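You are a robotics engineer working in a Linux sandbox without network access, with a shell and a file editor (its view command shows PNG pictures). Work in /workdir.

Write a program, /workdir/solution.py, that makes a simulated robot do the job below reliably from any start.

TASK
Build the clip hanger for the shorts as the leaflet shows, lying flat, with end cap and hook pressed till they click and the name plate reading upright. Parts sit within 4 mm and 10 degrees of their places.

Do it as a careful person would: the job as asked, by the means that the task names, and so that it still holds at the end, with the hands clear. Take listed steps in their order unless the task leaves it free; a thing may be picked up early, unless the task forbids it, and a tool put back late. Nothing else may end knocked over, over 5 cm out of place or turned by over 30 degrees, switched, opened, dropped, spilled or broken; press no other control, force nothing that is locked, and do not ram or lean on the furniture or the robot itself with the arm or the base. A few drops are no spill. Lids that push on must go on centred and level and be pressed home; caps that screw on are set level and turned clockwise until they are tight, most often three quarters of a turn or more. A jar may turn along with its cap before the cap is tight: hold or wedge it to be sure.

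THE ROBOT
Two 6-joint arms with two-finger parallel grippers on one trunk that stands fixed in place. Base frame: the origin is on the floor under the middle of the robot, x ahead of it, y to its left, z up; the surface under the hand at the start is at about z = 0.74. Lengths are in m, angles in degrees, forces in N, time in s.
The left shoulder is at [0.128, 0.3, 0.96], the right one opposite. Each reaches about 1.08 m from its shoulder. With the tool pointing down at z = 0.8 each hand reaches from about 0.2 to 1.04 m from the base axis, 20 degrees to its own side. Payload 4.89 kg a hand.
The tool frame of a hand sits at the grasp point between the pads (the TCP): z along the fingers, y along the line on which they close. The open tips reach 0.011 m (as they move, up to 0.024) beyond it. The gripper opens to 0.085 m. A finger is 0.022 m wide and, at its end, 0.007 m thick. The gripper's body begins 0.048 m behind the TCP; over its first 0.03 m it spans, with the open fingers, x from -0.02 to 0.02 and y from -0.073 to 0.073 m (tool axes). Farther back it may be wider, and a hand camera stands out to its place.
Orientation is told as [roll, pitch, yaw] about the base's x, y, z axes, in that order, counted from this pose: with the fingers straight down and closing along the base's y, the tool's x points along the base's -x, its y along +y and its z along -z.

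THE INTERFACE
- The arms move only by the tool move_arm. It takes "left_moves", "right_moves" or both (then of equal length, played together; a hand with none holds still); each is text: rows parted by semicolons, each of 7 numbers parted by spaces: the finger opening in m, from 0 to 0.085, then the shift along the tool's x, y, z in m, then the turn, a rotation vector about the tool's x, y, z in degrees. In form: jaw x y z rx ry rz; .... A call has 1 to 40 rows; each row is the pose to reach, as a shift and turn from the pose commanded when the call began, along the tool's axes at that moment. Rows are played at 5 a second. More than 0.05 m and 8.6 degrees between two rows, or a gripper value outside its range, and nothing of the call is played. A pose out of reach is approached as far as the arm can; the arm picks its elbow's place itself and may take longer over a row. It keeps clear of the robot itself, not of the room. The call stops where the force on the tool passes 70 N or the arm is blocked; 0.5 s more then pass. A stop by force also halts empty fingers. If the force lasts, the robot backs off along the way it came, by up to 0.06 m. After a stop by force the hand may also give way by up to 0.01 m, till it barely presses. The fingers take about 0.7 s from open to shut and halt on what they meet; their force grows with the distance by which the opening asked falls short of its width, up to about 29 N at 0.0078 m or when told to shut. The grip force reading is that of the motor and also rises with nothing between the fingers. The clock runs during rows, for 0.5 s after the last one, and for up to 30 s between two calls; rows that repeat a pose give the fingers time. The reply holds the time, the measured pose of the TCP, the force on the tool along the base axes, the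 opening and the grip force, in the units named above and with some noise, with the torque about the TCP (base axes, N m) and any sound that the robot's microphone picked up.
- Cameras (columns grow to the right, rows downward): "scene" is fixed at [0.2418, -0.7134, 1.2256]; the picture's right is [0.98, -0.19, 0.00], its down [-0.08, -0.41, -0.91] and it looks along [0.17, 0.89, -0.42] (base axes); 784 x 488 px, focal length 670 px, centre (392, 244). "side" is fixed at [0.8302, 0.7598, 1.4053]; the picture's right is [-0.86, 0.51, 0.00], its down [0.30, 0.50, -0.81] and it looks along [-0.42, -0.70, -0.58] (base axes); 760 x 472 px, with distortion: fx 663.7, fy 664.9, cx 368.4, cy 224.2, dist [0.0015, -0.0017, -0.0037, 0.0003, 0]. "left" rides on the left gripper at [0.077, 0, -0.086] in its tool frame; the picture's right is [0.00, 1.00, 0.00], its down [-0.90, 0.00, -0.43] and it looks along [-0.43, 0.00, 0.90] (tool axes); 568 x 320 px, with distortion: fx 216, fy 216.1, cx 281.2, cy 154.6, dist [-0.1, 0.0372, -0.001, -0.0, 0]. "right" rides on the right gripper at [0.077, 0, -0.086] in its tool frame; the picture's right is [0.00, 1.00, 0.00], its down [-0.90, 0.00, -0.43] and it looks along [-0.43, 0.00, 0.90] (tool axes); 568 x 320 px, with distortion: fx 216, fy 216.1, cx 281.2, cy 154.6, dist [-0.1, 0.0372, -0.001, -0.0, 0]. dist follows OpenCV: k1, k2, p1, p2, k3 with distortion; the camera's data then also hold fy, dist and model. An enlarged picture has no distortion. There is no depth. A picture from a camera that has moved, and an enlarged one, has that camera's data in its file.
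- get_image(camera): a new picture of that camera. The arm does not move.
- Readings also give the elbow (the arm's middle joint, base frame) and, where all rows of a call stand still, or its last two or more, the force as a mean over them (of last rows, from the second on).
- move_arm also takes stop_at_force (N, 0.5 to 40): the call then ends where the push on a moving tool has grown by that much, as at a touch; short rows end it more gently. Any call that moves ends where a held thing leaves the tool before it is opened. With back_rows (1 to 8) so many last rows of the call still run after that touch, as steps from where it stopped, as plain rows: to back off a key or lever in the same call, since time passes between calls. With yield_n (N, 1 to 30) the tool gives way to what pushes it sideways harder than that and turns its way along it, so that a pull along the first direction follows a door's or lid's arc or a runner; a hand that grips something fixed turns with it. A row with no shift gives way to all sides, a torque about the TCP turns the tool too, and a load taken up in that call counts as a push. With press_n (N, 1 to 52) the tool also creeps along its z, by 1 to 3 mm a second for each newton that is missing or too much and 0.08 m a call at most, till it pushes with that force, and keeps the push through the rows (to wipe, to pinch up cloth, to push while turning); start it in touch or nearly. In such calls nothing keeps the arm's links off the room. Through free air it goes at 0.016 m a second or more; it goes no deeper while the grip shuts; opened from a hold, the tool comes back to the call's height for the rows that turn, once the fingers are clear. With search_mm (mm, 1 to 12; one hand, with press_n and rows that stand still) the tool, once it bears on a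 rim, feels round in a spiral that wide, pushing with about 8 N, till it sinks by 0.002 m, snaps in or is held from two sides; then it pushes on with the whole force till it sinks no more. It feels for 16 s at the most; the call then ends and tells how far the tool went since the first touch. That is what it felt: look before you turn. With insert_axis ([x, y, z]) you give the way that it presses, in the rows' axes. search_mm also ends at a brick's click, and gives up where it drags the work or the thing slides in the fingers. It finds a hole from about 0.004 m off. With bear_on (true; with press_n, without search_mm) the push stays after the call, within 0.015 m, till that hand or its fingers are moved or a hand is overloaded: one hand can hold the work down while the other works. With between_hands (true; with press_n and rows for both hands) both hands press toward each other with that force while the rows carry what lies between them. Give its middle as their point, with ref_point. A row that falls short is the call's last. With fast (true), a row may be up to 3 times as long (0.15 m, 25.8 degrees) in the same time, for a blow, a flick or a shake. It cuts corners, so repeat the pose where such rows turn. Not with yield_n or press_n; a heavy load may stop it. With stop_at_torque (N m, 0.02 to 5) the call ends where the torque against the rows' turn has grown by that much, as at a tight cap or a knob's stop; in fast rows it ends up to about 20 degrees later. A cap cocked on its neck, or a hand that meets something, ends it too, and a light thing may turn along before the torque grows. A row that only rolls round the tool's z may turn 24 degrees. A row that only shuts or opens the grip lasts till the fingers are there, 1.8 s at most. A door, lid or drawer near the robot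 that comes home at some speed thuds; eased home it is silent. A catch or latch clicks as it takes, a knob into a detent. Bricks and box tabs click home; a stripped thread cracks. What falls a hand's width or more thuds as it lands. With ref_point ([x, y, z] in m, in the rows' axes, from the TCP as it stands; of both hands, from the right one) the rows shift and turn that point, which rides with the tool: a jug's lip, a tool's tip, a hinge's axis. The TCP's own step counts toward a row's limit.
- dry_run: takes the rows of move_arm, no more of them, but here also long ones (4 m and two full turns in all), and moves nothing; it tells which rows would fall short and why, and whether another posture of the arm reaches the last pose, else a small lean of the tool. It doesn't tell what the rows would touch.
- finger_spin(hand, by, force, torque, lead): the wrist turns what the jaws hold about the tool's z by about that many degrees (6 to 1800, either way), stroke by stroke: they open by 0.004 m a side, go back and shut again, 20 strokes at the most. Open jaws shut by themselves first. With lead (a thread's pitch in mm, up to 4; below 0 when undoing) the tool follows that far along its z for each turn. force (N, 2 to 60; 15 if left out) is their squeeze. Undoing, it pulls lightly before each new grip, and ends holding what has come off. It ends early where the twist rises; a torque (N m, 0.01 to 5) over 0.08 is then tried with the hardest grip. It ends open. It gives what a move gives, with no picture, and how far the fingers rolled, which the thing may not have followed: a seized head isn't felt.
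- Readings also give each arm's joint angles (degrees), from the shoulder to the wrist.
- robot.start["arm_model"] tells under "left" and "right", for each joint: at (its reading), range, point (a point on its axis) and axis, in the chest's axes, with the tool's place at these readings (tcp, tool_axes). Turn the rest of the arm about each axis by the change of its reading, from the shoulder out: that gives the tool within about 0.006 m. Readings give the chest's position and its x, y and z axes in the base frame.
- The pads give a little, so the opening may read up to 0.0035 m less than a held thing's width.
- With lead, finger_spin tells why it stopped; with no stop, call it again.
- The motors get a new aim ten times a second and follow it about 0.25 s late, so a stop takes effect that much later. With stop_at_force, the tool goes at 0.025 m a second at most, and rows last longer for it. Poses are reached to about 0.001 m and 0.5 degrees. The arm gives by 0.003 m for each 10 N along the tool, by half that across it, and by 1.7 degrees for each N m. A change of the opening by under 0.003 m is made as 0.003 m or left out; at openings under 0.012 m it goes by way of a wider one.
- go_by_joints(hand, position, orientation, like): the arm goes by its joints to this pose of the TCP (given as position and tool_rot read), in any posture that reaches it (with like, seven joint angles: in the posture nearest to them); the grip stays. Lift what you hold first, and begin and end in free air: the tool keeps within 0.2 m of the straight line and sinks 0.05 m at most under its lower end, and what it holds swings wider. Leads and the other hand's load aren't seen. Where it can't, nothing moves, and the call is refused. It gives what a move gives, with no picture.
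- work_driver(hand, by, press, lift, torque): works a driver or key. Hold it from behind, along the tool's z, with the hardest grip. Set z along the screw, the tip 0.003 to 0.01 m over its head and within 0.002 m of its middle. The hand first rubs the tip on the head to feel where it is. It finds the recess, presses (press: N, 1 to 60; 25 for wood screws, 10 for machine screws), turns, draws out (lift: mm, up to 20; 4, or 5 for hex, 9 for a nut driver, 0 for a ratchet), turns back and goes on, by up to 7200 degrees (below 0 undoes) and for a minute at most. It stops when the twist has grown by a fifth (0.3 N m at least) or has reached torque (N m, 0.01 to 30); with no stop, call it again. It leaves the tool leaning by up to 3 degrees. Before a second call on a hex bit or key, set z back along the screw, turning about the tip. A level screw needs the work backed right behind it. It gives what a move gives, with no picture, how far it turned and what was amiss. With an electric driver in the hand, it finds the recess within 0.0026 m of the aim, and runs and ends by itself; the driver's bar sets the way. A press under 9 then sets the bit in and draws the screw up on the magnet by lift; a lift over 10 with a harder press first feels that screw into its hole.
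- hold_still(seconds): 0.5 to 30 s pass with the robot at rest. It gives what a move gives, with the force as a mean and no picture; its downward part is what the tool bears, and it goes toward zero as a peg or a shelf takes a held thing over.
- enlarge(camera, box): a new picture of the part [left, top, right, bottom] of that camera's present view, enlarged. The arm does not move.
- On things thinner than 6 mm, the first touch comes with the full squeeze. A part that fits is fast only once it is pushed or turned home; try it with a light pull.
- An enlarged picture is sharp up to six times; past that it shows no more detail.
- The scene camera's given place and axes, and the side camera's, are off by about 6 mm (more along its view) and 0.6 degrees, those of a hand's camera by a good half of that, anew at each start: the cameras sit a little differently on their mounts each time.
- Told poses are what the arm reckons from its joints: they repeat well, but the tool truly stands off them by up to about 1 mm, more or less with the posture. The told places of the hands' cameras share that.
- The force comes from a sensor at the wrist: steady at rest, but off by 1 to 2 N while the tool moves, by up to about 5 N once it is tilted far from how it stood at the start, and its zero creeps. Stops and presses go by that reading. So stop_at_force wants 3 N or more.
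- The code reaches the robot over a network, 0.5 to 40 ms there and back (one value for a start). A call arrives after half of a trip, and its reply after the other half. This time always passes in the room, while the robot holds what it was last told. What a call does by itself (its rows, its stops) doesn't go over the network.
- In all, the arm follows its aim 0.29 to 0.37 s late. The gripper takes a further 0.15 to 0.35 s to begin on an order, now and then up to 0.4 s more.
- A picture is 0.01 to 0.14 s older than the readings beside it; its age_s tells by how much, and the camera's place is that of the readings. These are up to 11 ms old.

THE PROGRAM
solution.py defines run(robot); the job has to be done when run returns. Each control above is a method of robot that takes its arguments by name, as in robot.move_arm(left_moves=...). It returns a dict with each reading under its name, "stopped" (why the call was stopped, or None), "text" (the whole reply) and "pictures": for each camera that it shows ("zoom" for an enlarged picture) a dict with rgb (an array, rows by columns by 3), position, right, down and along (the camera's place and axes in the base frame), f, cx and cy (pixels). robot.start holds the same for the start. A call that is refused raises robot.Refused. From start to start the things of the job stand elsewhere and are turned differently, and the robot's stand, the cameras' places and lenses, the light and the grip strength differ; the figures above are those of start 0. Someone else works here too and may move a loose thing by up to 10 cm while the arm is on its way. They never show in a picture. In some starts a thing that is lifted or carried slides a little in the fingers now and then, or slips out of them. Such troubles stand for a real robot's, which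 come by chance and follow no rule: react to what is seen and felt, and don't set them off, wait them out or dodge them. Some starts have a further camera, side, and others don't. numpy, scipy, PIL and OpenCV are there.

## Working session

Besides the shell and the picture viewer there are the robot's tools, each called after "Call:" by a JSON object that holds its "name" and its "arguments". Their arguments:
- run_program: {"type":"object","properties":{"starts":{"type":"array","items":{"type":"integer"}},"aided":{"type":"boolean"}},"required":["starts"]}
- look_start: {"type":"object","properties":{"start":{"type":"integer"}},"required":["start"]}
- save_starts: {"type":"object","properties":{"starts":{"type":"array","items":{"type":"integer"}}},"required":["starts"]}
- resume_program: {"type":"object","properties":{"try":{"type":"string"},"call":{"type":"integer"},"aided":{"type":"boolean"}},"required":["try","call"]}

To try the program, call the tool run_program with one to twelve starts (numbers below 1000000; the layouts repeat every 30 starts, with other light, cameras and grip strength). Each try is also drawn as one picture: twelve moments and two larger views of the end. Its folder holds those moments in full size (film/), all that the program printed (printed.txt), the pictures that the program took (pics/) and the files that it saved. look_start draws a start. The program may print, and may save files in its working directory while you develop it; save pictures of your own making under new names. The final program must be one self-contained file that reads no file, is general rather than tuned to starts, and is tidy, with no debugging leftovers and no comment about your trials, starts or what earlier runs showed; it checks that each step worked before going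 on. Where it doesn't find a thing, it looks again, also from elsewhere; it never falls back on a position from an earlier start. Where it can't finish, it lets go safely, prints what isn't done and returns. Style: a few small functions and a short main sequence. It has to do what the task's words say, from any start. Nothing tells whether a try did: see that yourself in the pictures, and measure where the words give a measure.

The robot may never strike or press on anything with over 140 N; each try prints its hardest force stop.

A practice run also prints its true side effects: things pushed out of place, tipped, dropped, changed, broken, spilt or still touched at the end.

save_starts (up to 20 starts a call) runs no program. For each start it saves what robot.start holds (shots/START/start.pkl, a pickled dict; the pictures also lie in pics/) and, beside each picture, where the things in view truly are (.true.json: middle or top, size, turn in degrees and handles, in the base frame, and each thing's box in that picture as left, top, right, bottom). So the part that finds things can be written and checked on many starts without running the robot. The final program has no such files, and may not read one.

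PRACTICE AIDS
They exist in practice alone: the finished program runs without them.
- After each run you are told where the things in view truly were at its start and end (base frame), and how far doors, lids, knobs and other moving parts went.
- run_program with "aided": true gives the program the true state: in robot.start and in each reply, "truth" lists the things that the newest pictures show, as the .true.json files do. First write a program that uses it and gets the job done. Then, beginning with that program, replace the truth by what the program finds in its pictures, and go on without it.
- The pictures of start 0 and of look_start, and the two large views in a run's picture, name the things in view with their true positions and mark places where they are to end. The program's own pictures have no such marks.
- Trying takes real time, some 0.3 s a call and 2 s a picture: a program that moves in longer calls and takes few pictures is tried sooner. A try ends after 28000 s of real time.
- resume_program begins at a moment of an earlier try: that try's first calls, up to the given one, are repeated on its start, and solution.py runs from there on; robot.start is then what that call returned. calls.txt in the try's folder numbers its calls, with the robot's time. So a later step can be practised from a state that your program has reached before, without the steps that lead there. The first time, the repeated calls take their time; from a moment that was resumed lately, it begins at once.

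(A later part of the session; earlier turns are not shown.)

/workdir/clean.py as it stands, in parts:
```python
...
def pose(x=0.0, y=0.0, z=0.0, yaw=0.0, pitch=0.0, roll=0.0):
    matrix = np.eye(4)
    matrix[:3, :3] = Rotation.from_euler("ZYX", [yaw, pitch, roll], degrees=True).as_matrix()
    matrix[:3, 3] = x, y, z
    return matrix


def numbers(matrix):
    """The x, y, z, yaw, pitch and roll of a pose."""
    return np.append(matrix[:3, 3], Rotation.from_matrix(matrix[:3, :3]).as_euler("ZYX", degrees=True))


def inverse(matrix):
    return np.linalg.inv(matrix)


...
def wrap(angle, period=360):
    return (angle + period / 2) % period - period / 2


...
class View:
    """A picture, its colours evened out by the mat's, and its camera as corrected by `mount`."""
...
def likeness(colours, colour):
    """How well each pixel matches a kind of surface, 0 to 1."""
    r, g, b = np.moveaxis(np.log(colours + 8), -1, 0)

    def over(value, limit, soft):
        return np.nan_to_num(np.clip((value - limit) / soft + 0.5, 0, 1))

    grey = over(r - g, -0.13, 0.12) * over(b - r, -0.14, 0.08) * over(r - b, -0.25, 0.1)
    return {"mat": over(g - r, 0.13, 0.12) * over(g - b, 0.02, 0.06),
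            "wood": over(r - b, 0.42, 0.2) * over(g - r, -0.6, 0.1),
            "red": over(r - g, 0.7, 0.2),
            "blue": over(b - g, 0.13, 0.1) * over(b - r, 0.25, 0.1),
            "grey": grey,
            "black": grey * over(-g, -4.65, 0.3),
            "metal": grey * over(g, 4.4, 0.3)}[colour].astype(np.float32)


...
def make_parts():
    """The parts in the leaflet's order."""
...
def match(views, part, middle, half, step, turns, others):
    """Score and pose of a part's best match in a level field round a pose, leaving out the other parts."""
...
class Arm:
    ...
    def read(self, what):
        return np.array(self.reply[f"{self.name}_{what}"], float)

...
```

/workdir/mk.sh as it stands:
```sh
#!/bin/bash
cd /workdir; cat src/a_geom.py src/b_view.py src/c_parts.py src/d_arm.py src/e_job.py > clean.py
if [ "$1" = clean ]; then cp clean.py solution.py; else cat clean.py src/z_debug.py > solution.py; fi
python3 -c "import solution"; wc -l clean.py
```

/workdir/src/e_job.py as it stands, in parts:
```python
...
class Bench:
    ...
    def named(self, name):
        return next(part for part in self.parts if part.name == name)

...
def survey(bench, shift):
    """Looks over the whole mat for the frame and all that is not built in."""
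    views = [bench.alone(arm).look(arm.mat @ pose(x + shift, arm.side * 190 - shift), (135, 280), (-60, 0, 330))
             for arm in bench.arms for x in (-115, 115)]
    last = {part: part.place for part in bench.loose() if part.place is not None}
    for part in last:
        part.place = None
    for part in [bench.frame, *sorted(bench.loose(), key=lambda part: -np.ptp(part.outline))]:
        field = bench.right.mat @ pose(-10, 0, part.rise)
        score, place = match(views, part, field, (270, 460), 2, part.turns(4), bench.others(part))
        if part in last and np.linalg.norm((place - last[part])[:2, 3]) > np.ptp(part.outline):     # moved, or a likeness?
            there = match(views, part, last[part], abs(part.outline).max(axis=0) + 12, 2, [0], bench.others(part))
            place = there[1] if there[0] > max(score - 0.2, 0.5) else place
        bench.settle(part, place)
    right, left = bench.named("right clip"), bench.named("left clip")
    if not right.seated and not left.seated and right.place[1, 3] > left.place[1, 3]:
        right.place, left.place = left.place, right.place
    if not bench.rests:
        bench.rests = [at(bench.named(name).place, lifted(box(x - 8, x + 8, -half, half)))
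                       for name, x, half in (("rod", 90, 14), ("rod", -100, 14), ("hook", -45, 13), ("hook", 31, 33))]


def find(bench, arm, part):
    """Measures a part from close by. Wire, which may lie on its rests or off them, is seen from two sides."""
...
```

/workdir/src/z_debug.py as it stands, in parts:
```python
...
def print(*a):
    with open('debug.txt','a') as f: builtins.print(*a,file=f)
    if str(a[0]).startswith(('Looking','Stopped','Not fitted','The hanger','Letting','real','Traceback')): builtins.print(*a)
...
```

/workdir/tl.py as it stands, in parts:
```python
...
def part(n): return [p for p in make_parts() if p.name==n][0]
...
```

```bash
cd /workdir; python3 - <<'E'
p='src/b_view.py'; s=open(p).read()
s=s.replace('''"wood": over(r - b, 0.42, 0.2) * over(g - r, -0.6, 0.1),''','''"wood": np.maximum(over(r - b, 0.42, 0.2), washed_out) * over(g - r, -0.6, 0.1),''')
s=s.replace('''    return {"mat":''','''    washed_out = over(g - b, 0.3, 0.08) * over(r - g, -0.1, 0.1)        # wood so bright that its red is cut off
    return {"mat":''')
open(p,'w').write(s)
p='src/e_job.py'; s=open(p).read()
s=s.replace('''        field = bench.right.mat @ pose(-10, 0, part.rise)
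        score, place = match(views, part, field, (270, 460),''','''        field = bench.right.mat @ pose(6, 0, part.rise)
        score, place = match(views, part, field, (254, 460),''')
open(p,'w').write(s)
E
./mk.sh; cat > t28.py <<'E'
import pickle,glob,sys,numpy as np
import clean as C
np.set_printoptions(suppress=True,precision=1,linewidth=200)
class A:
    def __init__(s,views,mat,side): s.views=list(views); s.mat=mat; s.side=side
    def look(s,*a): return s.views.pop(0)
class B(C.Bench):
    def __init__(s):
        s.parts=C.make_parts(); s.frame=s.parts[0]; s.rests=[]
    def alone(s,a): return a
gains=[float(g) for g in sys.argv[1].split(',')]
for run in sys.argv[2:]:
    L=pickle.load(open(f'runs/{run}/log.pkl','rb')); worst={}
    for name,arm,n0,n1,before,place,mat,t,seated,others in L['finds']:
        if t is None or np.linalg.norm(place[:2,3]-1000*np.array(t['centre'][:2]))>4: continue
        for g in gains:
            b=B(); part=b.named(name)
            for n,p in others: b.named(n).place=p
            part.place=before; part.seated=seated
            a=A([C.View({**p,'rgb':np.clip(p['rgb']*g,0,255).astype(np.uint8)},m) for p,m in L['pics'][n0:n1]],mat,1 if arm=='left' else -1)
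            try:
                C.find(b,a,part); e=C.numbers(C.inverse(place)@part.place); e[3]=C.wrap(e[3],part.period)
                worst[g]=max(worst.get(g,0),np.hypot(*e[:2]))
                if np.hypot(*e[:2])>0.5 or abs(e[3])>2 or part.tipped: print(run,name,n0,g,e[:4],part.tipped,flush=True)
            except (C.Trouble,IndexError) as x: print(run,name,n0,g,'lost',x,flush=True)
    print(run,'worst',{k:round(v,2) for k,v in worst.items()},flush=True)
E
(timeout 570 python3 t28.py 1,1.25 037_start184 035_start158 > /tmp/a.txt &) ; timeout 570 python3 t28.py 0.55,1.5 035_start155 037_start183 > /tmp/b.txt; sleep 5; cat /tmp/a.txt /tmp/b.txt
```

```text
937 clean.py
037_start184 frame 17 1.0 [ 0.2 -0.5  0.  -0. ] False
037_start184 sleeve 19 1.0 [-0.6  0.1  0.   0. ] False
037_start184 sleeve 19 1.25 [-0.6  0.1  0.   0. ] False
037_start184 frame 20 1.0 [ 0.5 -1.2 -0.  -0.1] False
037_start184 frame 20 1.25 [ 0.3 -0.8  0.  -0.1] False
037_start184 frame 28 1.0 [ 0.2 -1.3  0.  -0.1] False
037_start184 frame 28 1.25 [-0.3 -0.7  0.   0.1] False
037_start184 rod 32 1.0 [-0.5 -0.2 -0.  -0. ] False
037_start184 rod 32 1.25 [-0.5 -0.2 -0.   0. ] False
037_start184 frame 38 1.0 [ 0.3 -0.9  0.  -0.1] False
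037_start184 frame 44 1.0 [ 0.1 -0.8 -0.  -0. ] False
037_start184 frame 53 1.0 [ 0.5 -0.8 -0.  -0.1] False
037_start184 frame 59 1.0 [ 0.5 -1.1 -0.  -0.1] False
037_start184 frame 59 1.25 [ 0.  -0.6  0.  -0.3] False
037_start184 cube 62 1.0 [-0.1 -0.6  0.   0.1] False
037_start184 cube 62 1.25 [-0.1 -0.6  0.   0.1] False
037_start184 frame 69 1.0 [-1.6 -0.5  0.3  0.3] False
037_start184 frame 69 1.25 lost the frame is not where it was
037_start184 frame 74 1.0 [ 0.2 -0.6 -0.  -0.1] False
037_start184 worst {1.0: np.float64(1.71), 1.25: np.float64(0.83)}
035_start158 sleeve 18 1.0 [ 0.4 -0.4  0.   0. ] False
035_start158 sleeve 18 1.25 [ 0.4 -0.4  0.   0. ] False
035_start158 right clip 21 1.0 [-0.3 -0.6  0.   0. ] False
035_start158 right clip 21 1.25 [-0.3 -0.6  0.  -0. ] False
035_start158 right clip 22 1.0 [ 0.5  0.5  0.  -0. ] False
035_start158 right clip 22 1.25 [ 0.5  0.5  0.  -0. ] False
035_start158 frame 23 1.0 [-0.3 -0.5  0.  -0.1] False
035_start158 frame 23 1.25 [-0.3 -0.4  0.  -0. ] False
035_start158 left clip 25 1.0 [-0.4 -0.4  0.   0. ] False
035_start158 left clip 25 1.25 [-0.4 -0.4  0.  -0. ] False
035_start158 right clip 30 1.0 [ 0.3  0.5  0.  -0. ] False
035_start158 right clip 30 1.25 [ 0.3  0.5  0.  -0. ] False
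035_start158 frame 35 1.0 [ 0.1 -0.5  0.  -0.1] False
035_start158 frame 35 1.25 [ 0.1 -0.5  0.  -0.1] False
035_start158 cube 40 1.0 [ 0.4  0.7  0.  -0. ] False
035_start158 cube 40 1.25 [0.4 0.7 0.  0. ] False
035_start158 hook 45 1.0 [-0.5 -0.2  0.   0.1] False
035_start158 hook 45 1.25 [-0.5 -0.2  0.   0.1] False
035_start158 frame 47 1.0 [ 0.5 -0.3 -0.  -0.1] False
035_start158 name plate 49 1.0 [-0.2  0.5 -0.  -0. ] False
035_start158 name plate 49 1.25 [-0.2  0.5 -0.  -0. ] False
035_start158 worst {1.0: np.float64(0.78), 1.25: np.float64(0.78)}
035_start155 frame 20 1.5 [-0.   1.2  0.   0.2] False
035_start155 frame 37 1.5 [-0.6  1.3  0.   0.2] False
035_start155 worst {0.55: np.float64(0.48), 1.5: np.float64(1.44)}
037_start183 sleeve 19 0.55 [ 0.5 -0.2 -0.  -0. ] False
037_start183 sleeve 19 1.5 [ 0.5 -0.2 -0.  -0. ] False
037_start183 cube 26 0.55 [-0.2 -0.6 -0.   0. ] False
037_start183 cube 26 1.5 [-0.2 -0.6 -0.   0. ] False
037_start183 sleeve 29 0.55 [-2.7 -0.3 -0.  -0. ] False
037_start183 sleeve 29 1.5 [-2.7 -0.3 -0.  -0. ] False
037_start183 frame 38 0.55 [-0.   0.5 -0.   0. ] False
037_start183 frame 38 1.5 [-0.   0.6 -0.  -0. ] False
037_start183 sleeve 45 0.55 [ 0.4 -0.3  0.   0. ] False
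037_start183 sleeve 45 1.5 [ 0.4 -0.3  0.   0. ] False
037_start183 cube 56 0.55 [ 0.1  0.6  0.  -0. ] False
037_start183 cube 56 1.5 [ 0.2  0.6 -0.  -0.1] False
037_start183 worst {0.55: np.float64(2.72), 1.5: np.float64(2.71)}
```

```bash
cd /workdir; sed -i 's/^SEED=2/SEED=5/' src/t_drop.py; cat clean.py src/z_debug.py src/t_drop.py > solution.py; python3 -c "import solution"; mkdir -p old/v38; cp src/*.py old/v38/
```

```text
(no output)
```

Call:
{"name": "run_program", "arguments": {"starts": [210,211,214,217,220,221,222,223,224,226,227,228], "aided": true}}

```text
start 210: the program ran to its end; ended at 1157 s after 647 calls; force stops 0; side effects: none; picture: runs/038_start210/film.png
truly, at the start (base frame, m): waistband clip middle [0.373, 0.288, 0.754], turned -162.0 degrees; waistband clip middle [0.226, -0.075, 0.754], turned 176.0 degrees; non-slip sleeve middle [0.317, 0.11, 0.754], turned 178.0 degrees; hanger rod middle [0.262, 0.061, 0.759], turned -180.0 degrees; size cube middle [0.41, -0.16, 0.754], turned -90.0 degrees; name plate middle [0.577, -0.215, 0.752], turned 149.0 degrees; rod end cap middle [0.322, 0.33, 0.753], turned 90.0 degrees; swivel hook middle [0.534, 0.32, 0.756], turned -90.0 degrees; clip hanger leaflet middle [0.771, 0.079, 0.873], turned -87.0 degrees; wooden hanger frame middle [0.44, 0.08, 0.754], turned -90.0 degrees; green project board middle [0.432, 0.08, 0.75], turned -90.0 degrees
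truly, at the end (base frame, m): waistband clip middle [0.39, 0.2, 0.754], turned -90.0 degrees; waistband clip middle [0.389, -0.044, 0.754], turned -90.0 degrees; non-slip sleeve middle [0.399, 0.078, 0.754], turned -8.0 degrees; hanger rod middle [0.4, 0.075, 0.753], turned -176.0 degrees; size cube middle [0.499, 0.077, 0.754], turned -90.0 degrees; name plate middle [0.462, 0.078, 0.763], turned -90.0 degrees; rod end cap middle [0.401, 0.241, 0.753], turned 0.0 degrees; swivel hook middle [0.531, 0.077, 0.754], turned -90.0 degrees
drop sleeve
Looking again: the right hand lost its load
drop right clip
Looking again: the right hand lost its load
drop left clip
Looking again: the left hand lost its load
Looking again: the left hand lost its load
Looking again: the left hand lost its load
drop rod
Looking again: the right hand lost its load
Looking again: the right clip is off its place
Looking again: the right clip is off its place
Looking again: the left hand lost its load
drop hook
Looking again: the left hand lost its load
Looking again: the right hand lost its load
The hanger is built.
real 1724 moves 458 pics 148

start 211: the program ran to its end; ended at 574 s after 308 calls; force stops 0; side effects: none; picture: runs/038_start211/film.png
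truly, at the start (base frame, m): waistband clip middle [0.433, 0.311, 0.754], turned -167.0 degrees; waistband clip middle [0.389, -0.377, 0.752], turned -42.0 degrees; non-slip sleeve middle [0.367, 0.01, 0.754], turned 176.0 degrees; hanger rod middle [0.312, -0.039, 0.759], turned -180.0 degrees; size cube middle [0.46, -0.26, 0.754], turned -90.0 degrees; name plate middle [0.539, -0.333, 0.752], turned 133.0 degrees; rod end cap middle [0.372, 0.23, 0.753], turned 90.0 degrees; swivel hook middle [0.584, 0.22, 0.756], turned -90.0 degrees; wooden hanger frame middle [0.49, -0.02, 0.754], turned -90.0 degrees; green project board middle [0.482, -0.02, 0.75], turned -90.0 degrees; clip hanger leaflet middle [0.815, 0.003, 0.873], turned -89.0 degrees
truly, at the end (base frame, m): waistband clip middle [0.438, 0.101, 0.754], turned -90.0 degrees; waistband clip middle [0.438, -0.143, 0.754], turned -90.0 degrees; non-slip sleeve middle [0.448, -0.021, 0.754], turned -7.0 degrees; hanger rod middle [0.448, -0.024, 0.753], turned -180.0 degrees; size cube middle [0.547, -0.022, 0.754], turned 90.0 degrees; name plate middle [0.51, -0.022, 0.763], turned -90.0 degrees; rod end cap middle [0.449, 0.142, 0.753], turned 0.0 degrees; swivel hook middle [0.58, -0.022, 0.754], turned -90.0 degrees
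Looking again: the right clip is off its place
drop left clip
Looking again: the left hand lost its load
The hanger is built.
real 926 moves 230 pics 63

start 214: the program ran to its end; ended at 729 s after 420 calls; force stops 0; side effects: none; picture: runs/038_start214/film.png
truly, at the start (base frame, m): waistband clip middle [0.643, 0.261, 0.754], turned 151.0 degrees; waistband clip middle [0.733, -0.199, 0.754], turned -50.0 degrees; non-slip sleeve middle [0.467, -0.04, 0.754], turned 171.0 degrees; hanger rod middle [0.412, -0.09, 0.759], turned -180.0 degrees; size cube middle [0.56, -0.31, 0.754], turned -90.0 degrees; name plate middle [0.693, -0.342, 0.752], turned -120.0 degrees; rod end cap middle [0.472, 0.18, 0.753], turned 90.0 degrees; swivel hook middle [0.684, 0.17, 0.756], turned -90.0 degrees; wooden hanger frame middle [0.59, -0.07, 0.754], turned -90.0 degrees; green project board middle [0.582, -0.07, 0.75], turned -90.0 degrees; clip hanger leaflet middle [0.918, -0.065, 0.873], turned -94.0 degrees
truly, at the end (base frame, m): waistband clip middle [0.543, 0.05, 0.754], turned -91.0 degrees; waistband clip middle [0.54, -0.194, 0.754], turned -91.0 degrees; non-slip sleeve middle [0.551, -0.072, 0.754], turned -11.0 degrees; hanger rod middle [0.552, -0.074, 0.753], turned 179.0 degrees; size cube middle [0.651, -0.072, 0.754], turned 89.0 degrees; name plate middle [0.613, -0.072, 0.763], turned -90.0 degrees; rod end cap middle [0.554, 0.092, 0.753], turned -1.0 degrees; swivel hook middle [0.683, -0.073, 0.754], turned -91.0 degrees
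drop sleeve
Looking again: the right hand lost its load
drop right clip
Looking again: the right hand lost its load
drop left clip
Looking again: the left hand lost its load
drop name plate
Looking again: the right hand lost its load
The hanger is built.
real 1120 moves 320 pics 78

start 217: the program ran to its end; ended at 1030 s after 694 calls; force stops 0; side effects: none; picture: runs/038_start217/film.png
truly, at the start (base frame, m): waistband clip middle [0.54, 0.152, 0.754], turned 136.0 degrees; waistband clip middle [0.269, -0.271, 0.754], turned -5.0 degrees; non-slip sleeve middle [0.317, 0.06, 0.754], turned -177.0 degrees; hanger rod middle [0.262, 0.01, 0.759], turned -180.0 degrees; size cube middle [0.41, -0.21, 0.754], turned -90.0 degrees; name plate middle [0.352, -0.168, 0.752], turned 95.0 degrees; rod end cap middle [0.322, 0.28, 0.753], turned 90.0 degrees; swivel hook middle [0.534, 0.27, 0.756], turned -90.0 degrees; clip hanger leaflet middle [0.767, 0.038, 0.873], turned -90.0 degrees; wooden hanger frame middle [0.44, 0.03, 0.754], turned -90.0 degrees; green project board middle [0.432, 0.03, 0.75], turned -90.0 degrees
truly, at the end (base frame, m): waistband clip middle [0.387, 0.147, 0.754], turned -89.0 degrees; waistband clip middle [0.389, -0.097, 0.754], turned -89.0 degrees; non-slip sleeve middle [0.398, 0.025, 0.754], turned -7.0 degrees; hanger rod middle [0.399, 0.022, 0.753], turned -179.0 degrees; size cube middle [0.497, 0.025, 0.754], turned 91.0 degrees; name plate middle [0.46, 0.024, 0.763], turned -89.0 degrees; rod end cap middle [0.397, 0.188, 0.753], turned 1.0 degrees; swivel hook middle [0.53, 0.025, 0.754], turned -89.0 degrees
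drop right clip
Looking again: the right hand lost its load
Looking again: the right clip is not where it was
drop left clip
Looking again: the part does not go in
Looking again: the part does not go in
Looking again: the part does not go in
The hanger is built.
real 1615 moves 514 pics 90

start 220: the program ran to its end; ended at 1231 s after 707 calls; force stops 0; side effects: none; picture: runs/038_start220/film.png
truly, at the start (base frame, m): waistband clip middle [0.374, 0.336, 0.752], turned -35.0 degrees; waistband clip middle [0.469, -0.204, 0.754], turned -94.0 degrees; non-slip sleeve middle [0.367, 0.01, 0.754], turned 177.0 degrees; hanger rod middle [0.312, -0.04, 0.759], turned -180.0 degrees; size cube middle [0.46, -0.26, 0.754], turned -90.0 degrees; name plate middle [0.552, -0.232, 0.752], turned -123.0 degrees; rod end cap middle [0.372, 0.23, 0.753], turned 90.0 degrees; swivel hook middle [0.584, 0.22, 0.756], turned -90.0 degrees; clip hanger leaflet middle [0.823, -0.036, 0.873], turned -89.0 degrees; wooden hanger frame middle [0.49, -0.02, 0.754], turned -90.0 degrees; green project board middle [0.482, -0.02, 0.75], turned -90.0 degrees
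truly, at the end (base frame, m): waistband clip middle [0.438, 0.103, 0.754], turned -90.0 degrees; waistband clip middle [0.437, -0.142, 0.754], turned -90.0 degrees; non-slip sleeve middle [0.447, -0.02, 0.754], turned -8.0 degrees; hanger rod middle [0.448, -0.023, 0.753], turned 180.0 degrees; size cube middle [0.547, -0.022, 0.754], turned -90.0 degrees; name plate middle [0.509, -0.02, 0.763], turned -90.0 degrees; rod end cap middle [0.449, 0.143, 0.753], turned -1.0 degrees; swivel hook middle [0.58, -0.021, 0.754], turned -90.0 degrees
drop right clip
Looking again: the right hand lost its load
Looking again: the right clip is off its place
Looking again: the part does not go in
Looking again: the left hand lost its load
Looking again: the part does not go in
Looking again: the right hand lost its load
drop end cap
Looking again: the left hand lost its load
drop cube
Looking again: the right hand lost its load
drop name plate
Looking again: the right hand lost its load
The hanger is built.
real 1907 moves 548 pics 123

start 221: the program ran to its end; ended at 656 s after 362 calls; force stops 0; side effects: none; picture: runs/038_start221/film.png
truly, at the start (base frame, m): waistband clip middle [0.382, 0.187, 0.754], turned 4.0 degrees; waistband clip middle [0.55, -0.209, 0.754], turned 134.0 degrees; non-slip sleeve middle [0.317, 0.01, 0.754], turned 179.0 degrees; hanger rod middle [0.262, -0.04, 0.759], turned -180.0 degrees; size cube middle [0.41, -0.26, 0.754], turned -90.0 degrees; name plate middle [0.36, -0.274, 0.752], turned 155.0 degrees; rod end cap middle [0.322, 0.23, 0.753], turned 90.0 degrees; swivel hook middle [0.534, 0.22, 0.756], turned -90.0 degrees; wooden hanger frame middle [0.44, -0.02, 0.754], turned -90.0 degrees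; clip hanger leaflet middle [0.762, 0.039, 0.873], turned -92.0 degrees; green project board middle [0.432, -0.02, 0.75], turned -90.0 degrees
truly, at the end (base frame, m): waistband clip middle [0.377, 0.148, 0.757], turned -142.0 degrees; waistband clip middle [0.39, -0.143, 0.754], turned -90.0 degrees; non-slip sleeve middle [0.4, -0.02, 0.754], turned 179.0 degrees; hanger rod middle [0.262, -0.04, 0.759], turned -180.0 degrees; size cube middle [0.41, -0.26, 0.754], turned -90.0 degrees; name plate middle [0.36, -0.274, 0.752], turned 155.0 degrees; rod end cap middle [0.322, 0.23, 0.753], turned 90.0 degrees; swivel hook middle [0.534, 0.22, 0.756], turned -90.0 degrees; green project board middle [0.432, -0.02, 0.75], turned -90.0 degrees; wooden hanger frame middle [0.44, -0.02, 0.754], turned -90.0 degrees; clip hanger leaflet middle [0.762, 0.039, 0.873], turned -92.0 degrees
drop left clip
Looking again: the left hand lost its load
Looking again: the left hand missed its grip
Looking again: the left hand missed its grip
Looking again: the left hand missed its grip
Looking again: the left hand missed its grip
Looking again: the left hand missed its grip
Looking again: the left hand missed its grip
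Looking again: the left hand missed its grip
Looking again: the left hand missed its grip
Not fitted: sleeve, right clip, left clip, rod, end cap, cube, hook, name plate
real 935 moves 241 pics 95

start 222: the program ran to its end; ended at 1135 s after 706 calls; force stops 0; side effects: none; picture: runs/038_start222/film.png
truly, at the start (base frame, m): waistband clip middle [0.532, 0.301, 0.754], turned -91.0 degrees; waistband clip middle [0.642, -0.346, 0.754], turned 26.0 degrees; non-slip sleeve middle [0.417, 0.01, 0.754], turned 178.0 degrees; hanger rod middle [0.362, -0.04, 0.759], turned -180.0 degrees; size cube middle [0.51, -0.26, 0.754], turned -90.0 degrees; name plate middle [0.421, -0.158, 0.752], turned 169.0 degrees; rod end cap middle [0.422, 0.23, 0.753], turned 90.0 degrees; swivel hook middle [0.634, 0.22, 0.756], turned -90.0 degrees; clip hanger leaflet middle [0.86, -0.086, 0.873], turned -88.0 degrees; wooden hanger frame middle [0.54, -0.02, 0.754], turned -90.0 degrees; green project board middle [0.532, -0.02, 0.75], turned -90.0 degrees
truly, at the end (base frame, m): waistband clip middle [0.488, 0.1, 0.754], turned -90.0 degrees; waistband clip middle [0.487, -0.144, 0.754], turned 90.0 degrees; non-slip sleeve middle [0.498, -0.022, 0.754], turned -9.0 degrees; hanger rod middle [0.498, -0.024, 0.753], turned 180.0 degrees; size cube middle [0.597, -0.022, 0.754], turned -90.0 degrees; name plate middle [0.56, -0.021, 0.763], turned -90.0 degrees; rod end cap middle [0.499, 0.142, 0.753], turned 12.0 degrees; swivel hook middle [0.63, -0.022, 0.754], turned -90.0 degrees
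drop right clip
Looking again: the right hand lost its load
Looking again: the right clip is not where it was
Looking again: the part does not go in
Looking again: the part does not go in
Looking again: the part does not go in
drop rod
Looking again: the right hand lost its load
drop name plate
Looking again: the right hand lost its load
The hanger is built.
real 1817 moves 567 pics 110

start 223: the program ran to its end; ended at 738 s after 406 calls; force stops 0; side effects: none; picture: runs/038_start223/film.png
truly, at the start (base frame, m): waistband clip middle [0.436, 0.291, 0.754], turned 58.0 degrees; waistband clip middle [0.644, -0.189, 0.754], turned -21.0 degrees; non-slip sleeve middle [0.367, 0.01, 0.754], turned 175.0 degrees; hanger rod middle [0.312, -0.04, 0.759], turned -180.0 degrees; size cube middle [0.46, -0.26, 0.754], turned -90.0 degrees; name plate middle [0.465, -0.301, 0.752], turned 46.0 degrees; rod end cap middle [0.372, 0.23, 0.753], turned 90.0 degrees; swivel hook middle [0.584, 0.22, 0.756], turned -90.0 degrees; clip hanger leaflet middle [0.818, -0.034, 0.873], turned -85.0 degrees; wooden hanger frame middle [0.49, -0.02, 0.754], turned -90.0 degrees; green project board middle [0.482, -0.02, 0.75], turned -90.0 degrees
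truly, at the end (base frame, m): waistband clip middle [0.438, 0.102, 0.754], turned -90.0 degrees; waistband clip middle [0.438, -0.143, 0.754], turned -90.0 degrees; non-slip sleeve middle [0.448, -0.021, 0.754], turned -8.0 degrees; hanger rod middle [0.448, -0.023, 0.753], turned -180.0 degrees; size cube middle [0.547, -0.02, 0.754], turned -156.0 degrees; name plate middle [0.51, -0.021, 0.763], turned -90.0 degrees; rod end cap middle [0.449, 0.143, 0.753], turned 180.0 degrees; swivel hook middle [0.58, -0.021, 0.754], turned -90.0 degrees
drop sleeve
Looking again: the right hand lost its load
drop right clip
Looking again: the right hand lost its load
drop left clip
Looking again: the left hand lost its load
drop cube
Looking again: the right hand lost its load
Looking again: the right hand lost its load
The hanger is built.
real 1118 moves 294 pics 86

start 224: the program ran to its end; ended at 1006 s after 563 calls; force stops 0; side effects: none; picture: runs/038_start224/film.png
truly, at the start (base frame, m): waistband clip middle [0.365, 0.301, 0.754], turned 176.0 degrees; waistband clip middle [0.488, -0.326, 0.754], turned 74.0 degrees; non-slip sleeve middle [0.417, 0.01, 0.754], turned 179.0 degrees; hanger rod middle [0.362, -0.04, 0.759], turned -180.0 degrees; size cube middle [0.51, -0.26, 0.754], turned -90.0 degrees; name plate middle [0.68, -0.282, 0.752], turned 99.0 degrees; rod end cap middle [0.422, 0.23, 0.753], turned 90.0 degrees; swivel hook middle [0.634, 0.22, 0.756], turned -90.0 degrees; clip hanger leaflet middle [0.863, 0.01, 0.873], turned -92.0 degrees; wooden hanger frame middle [0.54, -0.02, 0.754], turned -90.0 degrees; green project board middle [0.532, -0.02, 0.75], turned -90.0 degrees
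truly, at the end (base frame, m): waistband clip middle [0.489, 0.103, 0.754], turned -90.0 degrees; waistband clip middle [0.488, -0.141, 0.754], turned -90.0 degrees; non-slip sleeve middle [0.498, -0.019, 0.754], turned -7.0 degrees; hanger rod middle [0.499, -0.022, 0.753], turned 180.0 degrees; size cube middle [0.598, -0.019, 0.754], turned 90.0 degrees; name plate middle [0.561, -0.02, 0.763], turned -90.0 degrees; rod end cap middle [0.5, 0.144, 0.753], turned 0.0 degrees; swivel hook middle [0.631, -0.021, 0.754], turned -90.0 degrees
drop sleeve
Looking again: the right hand lost its load
drop right clip
Looking again: the right hand lost its load
drop left clip
Looking again: the left hand lost its load
Looking again: the part does not go in
Looking again: the right hand lost its load
Looking again: the cube is off its place
drop hook
Looking again: the left hand lost its load
drop name plate
Looking again: the right hand lost its load
The hanger is built.
real 1490 moves 421 pics 113

start 226: the program ran to its end; ended at 613 s after 328 calls; force stops 0; side effects: none; picture: runs/038_start226/film.png
truly, at the start (base frame, m): waistband clip middle [0.584, 0.242, 0.754], turned 39.0 degrees; waistband clip middle [0.355, -0.344, 0.754], turned 60.0 degrees; non-slip sleeve middle [0.317, -0.04, 0.754], turned 177.0 degrees; hanger rod middle [0.262, -0.09, 0.759], turned -180.0 degrees; size cube middle [0.41, -0.31, 0.754], turned -90.0 degrees; name plate middle [0.551, -0.25, 0.752], turned 53.0 degrees; rod end cap middle [0.322, 0.18, 0.753], turned 90.0 degrees; swivel hook middle [0.534, 0.17, 0.756], turned -90.0 degrees; clip hanger leaflet middle [0.759, -0.049, 0.873], turned -92.0 degrees; wooden hanger frame middle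 [0.44, -0.07, 0.754], turned -90.0 degrees; green project board middle [0.432, -0.07, 0.75], turned -90.0 degrees
truly, at the end (base frame, m): waistband clip middle [0.388, 0.05, 0.754], turned -90.0 degrees; waistband clip middle [0.388, -0.195, 0.754], turned -90.0 degrees; non-slip sleeve middle [0.398, -0.072, 0.754], turned -7.0 degrees; hanger rod middle [0.399, -0.075, 0.753], turned -180.0 degrees; size cube middle [0.498, -0.073, 0.754], turned -90.0 degrees; name plate middle [0.46, -0.073, 0.763], turned -90.0 degrees; rod end cap middle [0.399, 0.091, 0.753], turned 0.0 degrees; swivel hook middle [0.53, -0.073, 0.754], turned -90.0 degrees; blue denim shorts middle [0.467, 0.82, 0.745], its own corners (two of the hem, then the upper outer ends) [[0.705, 1.136, 0.753], [0.704, 0.504, 0.748], [0.226, 0.622, 0.747], [0.226, 1.015, 0.757]], the middle of its top edge [0.225, 0.82, 0.744], 100% lying open
Looking again: the right hand lost its load
drop right clip
Looking again: the right hand lost its load
drop left clip
Looking again: the left hand lost its load
The hanger is built.
real 998 moves 240 pics 70

start 227: the program ran to its end; ended at 1201 s after 667 calls; force stops 0; side effects: none; picture: runs/038_start227/film.png
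truly, at the start (base frame, m): waistband clip middle [0.348, 0.126, 0.754], turned -42.0 degrees; waistband clip middle [0.564, -0.364, 0.754], turned 138.0 degrees; non-slip sleeve middle [0.367, -0.04, 0.754], turned -179.0 degrees; hanger rod middle [0.312, -0.09, 0.759], turned -180.0 degrees; size cube middle [0.46, -0.31, 0.754], turned -90.0 degrees; name plate middle [0.453, -0.247, 0.752], turned -169.0 degrees; rod end cap middle [0.372, 0.18, 0.753], turned 90.0 degrees; swivel hook middle [0.584, 0.17, 0.756], turned -90.0 degrees; clip hanger leaflet middle [0.802, -0.121, 0.873], turned -91.0 degrees; wooden hanger frame middle [0.49, -0.07, 0.754], turned -90.0 degrees; green project board middle [0.482, -0.07, 0.75], turned -90.0 degrees
truly, at the end (base frame, m): waistband clip middle [0.437, 0.049, 0.754], turned -90.0 degrees; waistband clip middle [0.438, -0.195, 0.754], turned -90.0 degrees; non-slip sleeve middle [0.448, -0.073, 0.754], turned -7.0 degrees; hanger rod middle [0.448, -0.076, 0.753], turned -180.0 degrees; size cube middle [0.547, -0.072, 0.754], turned -90.0 degrees; name plate middle [0.511, -0.072, 0.763], turned -90.0 degrees; rod end cap middle [0.448, 0.09, 0.753], turned 0.0 degrees; swivel hook middle [0.58, -0.073, 0.754], turned -90.0 degrees; blue denim shorts middle [0.517, 0.82, 0.745], its own corners (two of the hem, then the upper outer ends) [[0.755, 1.136, 0.753], [0.754, 0.504, 0.748], [0.276, 0.622, 0.747], [0.276, 1.015, 0.757]], the middle of its top edge [0.275, 0.82, 0.744], 100% lying open
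Looking again: the right hand missed its grip
drop right clip
Looking again: the right hand lost its load
drop left clip
Looking again: the left hand lost its load
drop rod
Looking again: the right hand lost its load
drop cube
Looking again: the right hand lost its load
Looking again: the right hand missed its grip
Looking again: the right hand missed its grip
Looking again: the right hand missed its grip
Looking again: the right hand missed its grip
Looking again: the right hand missed its grip
Looking again: the right hand missed its grip
Looking again: the right hand missed its grip
drop name plate
Looking again: the right hand lost its load
The hanger is built.
real 1811 moves 448 pics 167

start 228: the program ran to its end; ended at 825 s after 445 calls; force stops 0; side effects: none; picture: runs/038_start228/film.png
truly, at the start (base frame, m): waistband clip middle [0.634, 0.322, 0.754], turned -82.0 degrees; waistband clip middle [0.528, -0.298, 0.754], turned 139.0 degrees; non-slip sleeve middle [0.367, 0.06, 0.754], turned -179.0 degrees; hanger rod middle [0.312, 0.01, 0.759], turned -180.0 degrees; size cube middle [0.46, -0.21, 0.754], turned -90.0 degrees; name plate middle [0.432, -0.296, 0.752], turned -174.0 degrees; rod end cap middle [0.372, 0.28, 0.753], turned 90.0 degrees; swivel hook middle [0.584, 0.27, 0.756], turned -90.0 degrees; clip hanger leaflet middle [0.818, -0.011, 0.873], turned -85.0 degrees; wooden hanger frame middle [0.49, 0.03, 0.754], turned -90.0 degrees; green project board middle [0.482, 0.03, 0.75], turned -90.0 degrees
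truly, at the end (base frame, m): waistband clip middle [0.438, 0.15, 0.754], turned -90.0 degrees; waistband clip middle [0.438, -0.094, 0.754], turned -90.0 degrees; non-slip sleeve middle [0.448, 0.028, 0.754], turned -7.0 degrees; hanger rod middle [0.449, 0.025, 0.753], turned -180.0 degrees; size cube middle [0.548, 0.027, 0.754], turned 90.0 degrees; name plate middle [0.511, 0.028, 0.763], turned -90.0 degrees; rod end cap middle [0.449, 0.191, 0.753], turned 179.0 degrees; swivel hook middle [0.58, 0.027, 0.754], turned -90.0 degrees
drop sleeve
Looking again: the right hand lost its load
drop right clip
Looking again: the right hand lost its load
Looking again: the right hand missed its grip
Looking again: the left hand missed its grip
drop left clip
Looking again: the left hand lost its load
The hanger is built.
real 1241 moves 325 pics 92
```

```bash
cd /workdir; echo == 221; awk '/^DROP/{c++} c>=1' runs/038_start221/debug.txt | grep -v "survey [a-z]" | cut -c1-250 | head -24; echo == 227; awk '/^DROP cube/{c++} c>=1' runs/038_start227/debug.txt | grep -v "survey [a-z]" | cut -c1-250 | grep -v "find frame"| head -70
```

```text
== 221
DROP left clip at 0.68 [374.8 121.9 775.5  27.    0.    0.1]
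Looking again: the left hand lost its load
survey  t=140/166
set_in left clip t=180/175
  find frame (left) pic 29 sc 0.92 ag 1.00 [439.4 -19.8 753.7   0.1  -0.   -0. ] 0.97 | true [440. -20. 754.] yaw -90.0 tilt 90 z [746. 762.] | seat err 
  find left clip (left) pic 30 sc 0.44 ag 0.14 TIPPED [377.8 146.6 753.7  43.4  -0.   -0. ] 0.45 | true [377. 149. 757.] yaw 150.0 tilt 90 z [746. 768.] | seat err 
lay_aside left clip t=189/195
  find left clip (left) pic 31 sc 0.45 ag 0.15 TIPPED [374.2 150.2 753.7  43.   -0.   -0. ] 0.46 | true [377. 149. 757.] yaw 150.0 tilt 90 z [746. 768.] | seat err 
   AUDIT t201 left [374.2 150.2 775.7 -47.  -35.    0. ] err [ 1.6  2.  -0.7  2.   2.5  1.3] F [-0.6 -0.7 -0.6] T [ 0.01 -0.08  0.08] {'jaw': np.float64(68.0)} travel/reach | 't: 200.7\nleft_position: [0.3677, 0.1594, 0.7963]\nleft_tool_rot: [-0.1, -
   AUDIT t202 left [374.2 150.2 755.7 -47.  -35.    0. ] err [12.4  1.9 14.7  1.7  2.3  1.5] F [-0.2 -0.9 -0.7] T [ 0.02 -0.04  0.06] {'step': 5, 'stop_at_force': 5} take/grasp | 't: 201.6\nleft_position: [0.3675, 0.1593, 0.795]\nleft_tool_rot: [0.3,
      t202 left [374.2 150.2 755.7 -47.  -35.    0. ] err [12.39  1.86 14.67  1.74  2.28  1.48] F [-0.2 -0.9 -0.7] T [ 0.02 -0.04  0.06] w 68.0  
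   AUDIT t203 left [374.2 150.2 755.7 -47.  -35.    0. ] err [12.4  1.8 14.6  1.7  2.3  1.5] F [-0.3 -0.9 -0.7] T [ 0.03 -0.05  0.07] {'jaw': 0, 'rest': 3} take/grasp | 't: 203.2\nleft_position: [0.3675, 0.1592, 0.795]\nleft_tool_rot: [0.3, -32.7, -4
      t203 left [374.2 150.2 755.7 -47.  -35.    0. ] err [12.45  1.79 14.63  1.74  2.28  1.48] F [-0.3 -0.9 -0.7] T [ 0.03 -0.05  0.07] w 0.0  
Looking again: the left hand missed its grip
   AUDIT t207 left [ 420.  500. 1000.    0.    0.    0.] err [ -43.2 -349.9 -225.2  -44.9  -32.7    0.3] F [-0.3 -1.  -0.7] T [ 0.03 -0.04  0.07] {'jaw': 85} travel/reach | 't: 206.7\nleft_position: [0.3675, 0.1592, 0.795]\nleft_tool_rot: [0.3, -32.7
survey  t=189/207
set_in left clip t=220/215
  find frame (left) pic 36 sc 0.91 ag 1.00 [439.5 -19.8 753.7   0.1  -0.   -0. ] 0.97 | true [440. -20. 754.] yaw -90.0 tilt 90 z [746. 762.] | seat err 
  find left clip (left) pic 37 sc 0.46 ag 0.14 TIPPED [376.5 148.7 753.7  37.1  -0.    0. ] 0.20 | true [377. 149. 757.] yaw 150.0 tilt 90 z [746. 768.] | seat err 
lay_aside left clip t=232/239
  find left clip (left) pic 38 sc 0.45 ag 0.15 TIPPED [374.4 150.  753.7  43.    0.    0. ] 0.46 | true [377. 149. 757.] yaw 150.0 tilt 90 z [746. 768.] | seat err 
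   AUDIT t245 left [374.4 150.  775.7 -47.  -35.   -0. ] err [ 1.5  2.2 -0.8  2.2  2.4  1.3] F [-0.3 -0.8 -0.7] T [ 0.02 -0.05  0.07] {'jaw': np.float64(68.0)} travel/reach | 't: 244.7\nleft_position: [0.368, 0.1594, 0.7961]\nleft_tool_rot: [-0.2, -3
   AUDIT t246 left [374.4 150.  755.7 -47.  -35.   -0. ] err [12.3  2.2 14.5  1.9  2.3  1. ] F [-0.2 -1.1 -1. ] T [ 0.04 -0.05  0.08] {'step': 5, 'stop_at_force': 5} take/grasp | 't: 245.6\nleft_position: [0.3681, 0.1595, 0.7948]\nleft_tool_rot: [-0.
      t246 left [374.4 150.  755.7 -47.  -35.   -0. ] err [12.31  2.24 14.48  1.87  2.28  0.98] F [-0.2 -1.1 -1. ] T [ 0.04 -0.05  0.08] w 68.5  
== 227
DROP cube at 0.64 [ 545.3 -156.7  775.1  -31.4    0.     0.1]
Looking again: the right hand lost its load
survey  t=587/560
set_in cube t=600/596
  find cube (right) pic 76 sc 0.81 ag 1.00 TIPPED [ 533.8 -147.8  753.4  113.     0.    -0. ] 1.00 | true [ 533. -148.  754.] yaw -67.0 tilt 0 z [746. 762.] | seat err 
lay_aside cube t=614/596
  find cube (right) pic 78 sc 0.80 ag 1.00 TIPPED [ 533.6 -147.7  753.4  113.1    0.    -0. ] 1.00 | true [ 533. -148.  754.] yaw -67.0 tilt 0 z [746. 762.] | seat err 
      t628 right [ 542.8 -143.8  748.4   11.1   -0.    -0. ] err [ 0.37  0.19 13.04  0.04  0.1  -0.1 ] F [ 0.2 -0.1  1.4] T [ 0.02 -0.01  0.02] w 26.2  stopped in row 5 (right hand): the force on the tool changed by as muc
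      t630 right [ 543.2 -143.5  761.4   11.1    0.1   -0.1] err [-0.  -0.   0.1 -0.   0.  -0. ] F [-0.1 -0.3  1.6] T [ 0.06 -0.01  0.01] w 0.0  
Looking again: the right hand missed its grip
survey  t=635/596
set_in cube t=648/644
  find cube (right) pic 85 sc 0.81 ag 1.00 TIPPED [ 533.8 -147.3  753.4  113.    -0.    -0. ] 1.00 | true [ 533. -147.  754.] yaw -67.0 tilt 0 z [746. 762.] | seat err 
lay_aside cube t=662/644
  find cube (right) pic 87 sc 0.82 ag 1.00 TIPPED [ 534.  -147.2  753.4  112.9    0.    -0. ] 1.00 | true [ 533. -147.  754.] yaw -67.0 tilt 0 z [746. 762.] | seat err 
      t676 right [ 543.2 -143.3  748.4   10.9   -0.    -0. ] err [ 0.25  0.29 13.34 -0.14  0.1  -0.1 ] F [ 0.  -1.1  1.2] T [ 0.16 -0.08 -0.01] w 25.9  stopped in row 5 (right hand): the force on the tool changed by as muc
      t678 right [ 543.4 -142.9  761.7   10.8    0.1   -0.1] err [-0.1   0.02  0.1   0.    0.    0.  ] F [-0.8 -1.   1.1] T [ 0.16 -0.08  0.01] w 0.0  
Looking again: the right hand missed its grip
survey  t=684/644
set_in cube t=697/693
  find cube (right) pic 94 sc 0.80 ag 1.00 TIPPED [ 533.8 -146.3  753.4  112.7   -0.    -0. ] 1.00 | true [ 533. -146.  754.] yaw -67.0 tilt 0 z [746. 762.] | seat err 
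lay_aside cube t=712/693
  find cube (right) pic 96 sc 0.81 ag 1.00 TIPPED [ 533.8 -146.3  753.4  112.7    0.    -0. ] 1.00 | true [ 533. -146.  754.] yaw -67.0 tilt 0 z [746. 762.] | seat err 
      t725 right [ 543.  -142.4  748.4   10.7   -0.    -0. ] err [-0.13 -0.08 13.44  0.05  0.    0.  ] F [ 0.1 -0.6  1.7] T [ 0.11 -0.04  0.  ] w 25.5  stopped in row 5 (right hand): the force on the tool changed by as muc
      t727 right [ 542.9 -142.5  761.8   10.8    0.     0. ] err [-0.1   0.02  0.   -0.    0.    0.  ] F [ 0.  -0.4  1.1] T [0.06 0.02 0.01] w 0.0  
Looking again: the right hand missed its grip
survey  t=733/693
set_in cube t=746/742
  find cube (right) pic 103 sc 0.80 ag 1.00 TIPPED [ 533.6 -145.8  753.4  112.7   -0.    -0. ] 1.00 | true [ 533. -146.  754.] yaw -67.0 tilt 0 z [746. 762.] | seat err 
lay_aside cube t=760/742
  find cube (right) pic 105 sc 0.80 ag 1.00 TIPPED [ 533.9 -146.   753.4  112.7    0.    -0. ] 1.00 | true [ 533. -146.  754.] yaw -67.0 tilt 0 z [746. 762.] | seat err 
      t774 right [ 543.1 -142.1  748.4   10.7   -0.    -0. ] err [ 0.26  0.25 13.04  0.19  0.2   0.2 ] F [ 0.5 -0.9  0.7] T [0.12 0.02 0.01] w 26.2  stopped in row 5 (right hand): the force on the tool changed by as muc
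      t776 right [ 543.3 -141.8  761.4   10.9    0.2    0.2] err [-0.   0.   0.2 -0.   0.  -0. ] F [-0.1  0.   0.8] T [ 0.   -0.03  0.  ] w 0.0  
Looking again: the right hand missed its grip
survey  t=782/742
set_in cube t=795/790
  find cube (right) pic 112 sc 0.80 ag 1.00 TIPPED [ 533.7 -145.5  753.4  112.5    0.    -0. ] 1.00 | true [ 533. -145.  754.] yaw -67.0 tilt 0 z [746. 762.] | seat err 
lay_aside cube t=809/790
  find cube (right) pic 114 sc 0.81 ag 1.00 TIPPED [ 533.6 -145.4  753.4  112.6    0.    -0. ] 1.00 | true [ 533. -145.  754.] yaw -67.0 tilt 0 z [746. 762.] | seat err 
      t823 right [ 542.9 -141.5  748.4   10.6   -0.    -0. ] err [ 0.26  0.07 13.24 -0.32  0.    0.  ] F [-0.2 -0.8  1.6] T [ 0.11 -0.09 -0.01] w 26.2  stopped in row 5 (right hand): the force on the tool changed by as muc
      t825 right [ 543.1 -141.4  761.6   10.3    0.    -0. ] err [-0.  -0.   0.1 -0.   0.  -0. ] F [-0.9 -0.9  0.5] T [ 0.16 -0.09  0.  ] w 0.0  
Looking again: the right hand missed its grip
survey  t=831/790
set_in cube t=844/840
  find cube (right) pic 121 sc 0.80 ag 1.00 TIPPED [ 534.6 -145.2  753.4  110.4    0.    -0. ] 1.00 | true [ 534. -145.  754.] yaw -69.0 tilt 0 z [746. 762.] | seat err 
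lay_aside cube t=858/840
  find cube (right) pic 123 sc 0.81 ag 1.00 TIPPED [ 534.5 -145.2  753.4  110.4    0.    -0. ] 1.00 | true [ 534. -145.  754.] yaw -69.0 tilt 0 z [746. 762.] | seat err 
      t872 right [ 543.8 -141.7  748.4    8.4   -0.     0. ] err [ 0.34  0.09 12.04  0.18  0.1   0.2 ] F [ 0.3 -0.3  0.1] T [ 0.04 -0.04  0.  ] w 25.5  stopped in row 6 (right hand): the force on the tool changed by as muc
      t874 right [ 544.1 -141.5  760.4    8.6    0.1    0.2] err [-0.1   0.02  1.2   0.    0.   -0.  ] F [-0.5 -1.7  3.8] T [0.12 0.01 0.03] w 0.0  
Looking again: the right hand missed its grip
   AUDIT t881 right [ 420. -500. 1000.    0.    0.    0.] err [-2.3  1.7  0.7  0.   0.   0. ] F [ 0.1 -0.5  0.2] T [ 0.09  0.02 -0.01] {'jaw': 85} travel/reach | 't: 880.7\nleft_position: [0.4202, 0.4998, 1.0245]\nleft_tool_rot: [0.1, 0.0, 0.1]\nleft
survey  t=881/840
set_in cube t=894/890
  find cube (right) pic 130 sc 0.81 ag 1.00 TIPPED [ 534.4 -145.2  753.4  110.2    0.    -0. ] 1.00 | true [ 534. -145.  754.] yaw -70.0 tilt 0 z [746. 762.] | seat err 
lay_aside cube t=908/890
  find cube (right) pic 132 sc 0.80 ag 1.00 TIPPED [ 534.2 -145.   753.4  110.3    0.     0. ] 1.00 | true [ 534. -145.  754.] yaw -70.0 tilt 0 z [746. 762.] | seat err 
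      t922 right [ 543.6 -141.5  748.4    8.3    0.    -0. ] err [ 0.76 -0.18 11.94  0.11  0.1  -0.2 ] F [-0.5 -1.2  0.2] T [ 0.16 -0.08  0.  ] w 25.9  stopped in row 6 (right hand): the force on the tool changed by as muc
      t924 right [ 544.4 -141.6  760.3    8.4    0.1   -0.2] err [-0.23 -0.17  1.6  -0.    0.   -0.  ] F [-0.8 -1.7  4.4] T [ 0.12 -0.01 -0.02] w 0.0  
Looking again: the right hand missed its grip
   AUDIT t930 right [ 420. -500. 1000.    0.    0.    0.] err [-2.4 -0.2 -1.9 -0.2 -0.1  0.3] F [0.1 0.3 0. ] T [-0.03  0.    0.  ] {'jaw': 85} travel/reach | 't: 929.9\nleft_position: [0.4203, 0.4998, 1.0246]\nleft_tool_rot: [0.3, 0.1, 0.1]\nleft_fo
survey  t=930/890
set_in cube t=943/938
  find cube (right) pic 139 sc 0.81 ag 1.00 TIPPED [ 534.4 -144.7  753.4  110.     0.    -0. ] 1.00 | true [ 534. -145.  754.] yaw -70.0 tilt 0 z [746. 762.] | seat err 
lay_aside cube t=958/938
  find cube (right) pic 141 sc 0.82 ag 1.00 TIPPED [ 534.5 -144.9  753.4  110.     0.    -0. ] 1.00 | true [ 534. -145.  754.] yaw -70.0 tilt 0 z [746. 762.] | seat err 
      t972 right [ 543.9 -141.5  748.4    8.    -0.    -0. ] err [-0.03 -0.41  0.04 -0.13 -0.1  -0.2 ] F [-0.6 -1.1  1. ] T [ 0.15 -0.09  0.01] w 25.5  
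      t974 right [ 543.9 -141.5  748.4    8.    -0.    -0. ] err [ 0.03 -0.26  0.14 -0.13  0.    0.2 ] F [-0.8 -1.   0.9] T [ 0.14 -0.12  0.  ] w 16.1  
      t979 right [ 577.8 -170.2  748.   -12.     0.     0. ] err [-0.28  0.61  0.3   0.2   0.    0.  ] F [ 0.1 -0.6  1.1] T [ 0.11 -0.01  0.  ] w 16.1  stopped in row 12 (right hand): the force on the tool changed by as mu
  find cube (right) pic 143 sc 0.83 ag 1.00 TIPPED [ 567.7 -167.4  753.4  168.6   -0.     0. ] 1.00 | true [ 567. -167.  754.] yaw -101.0 tilt 0 z [746. 762.] | seat err 
lay_aside cube t=988/938
```

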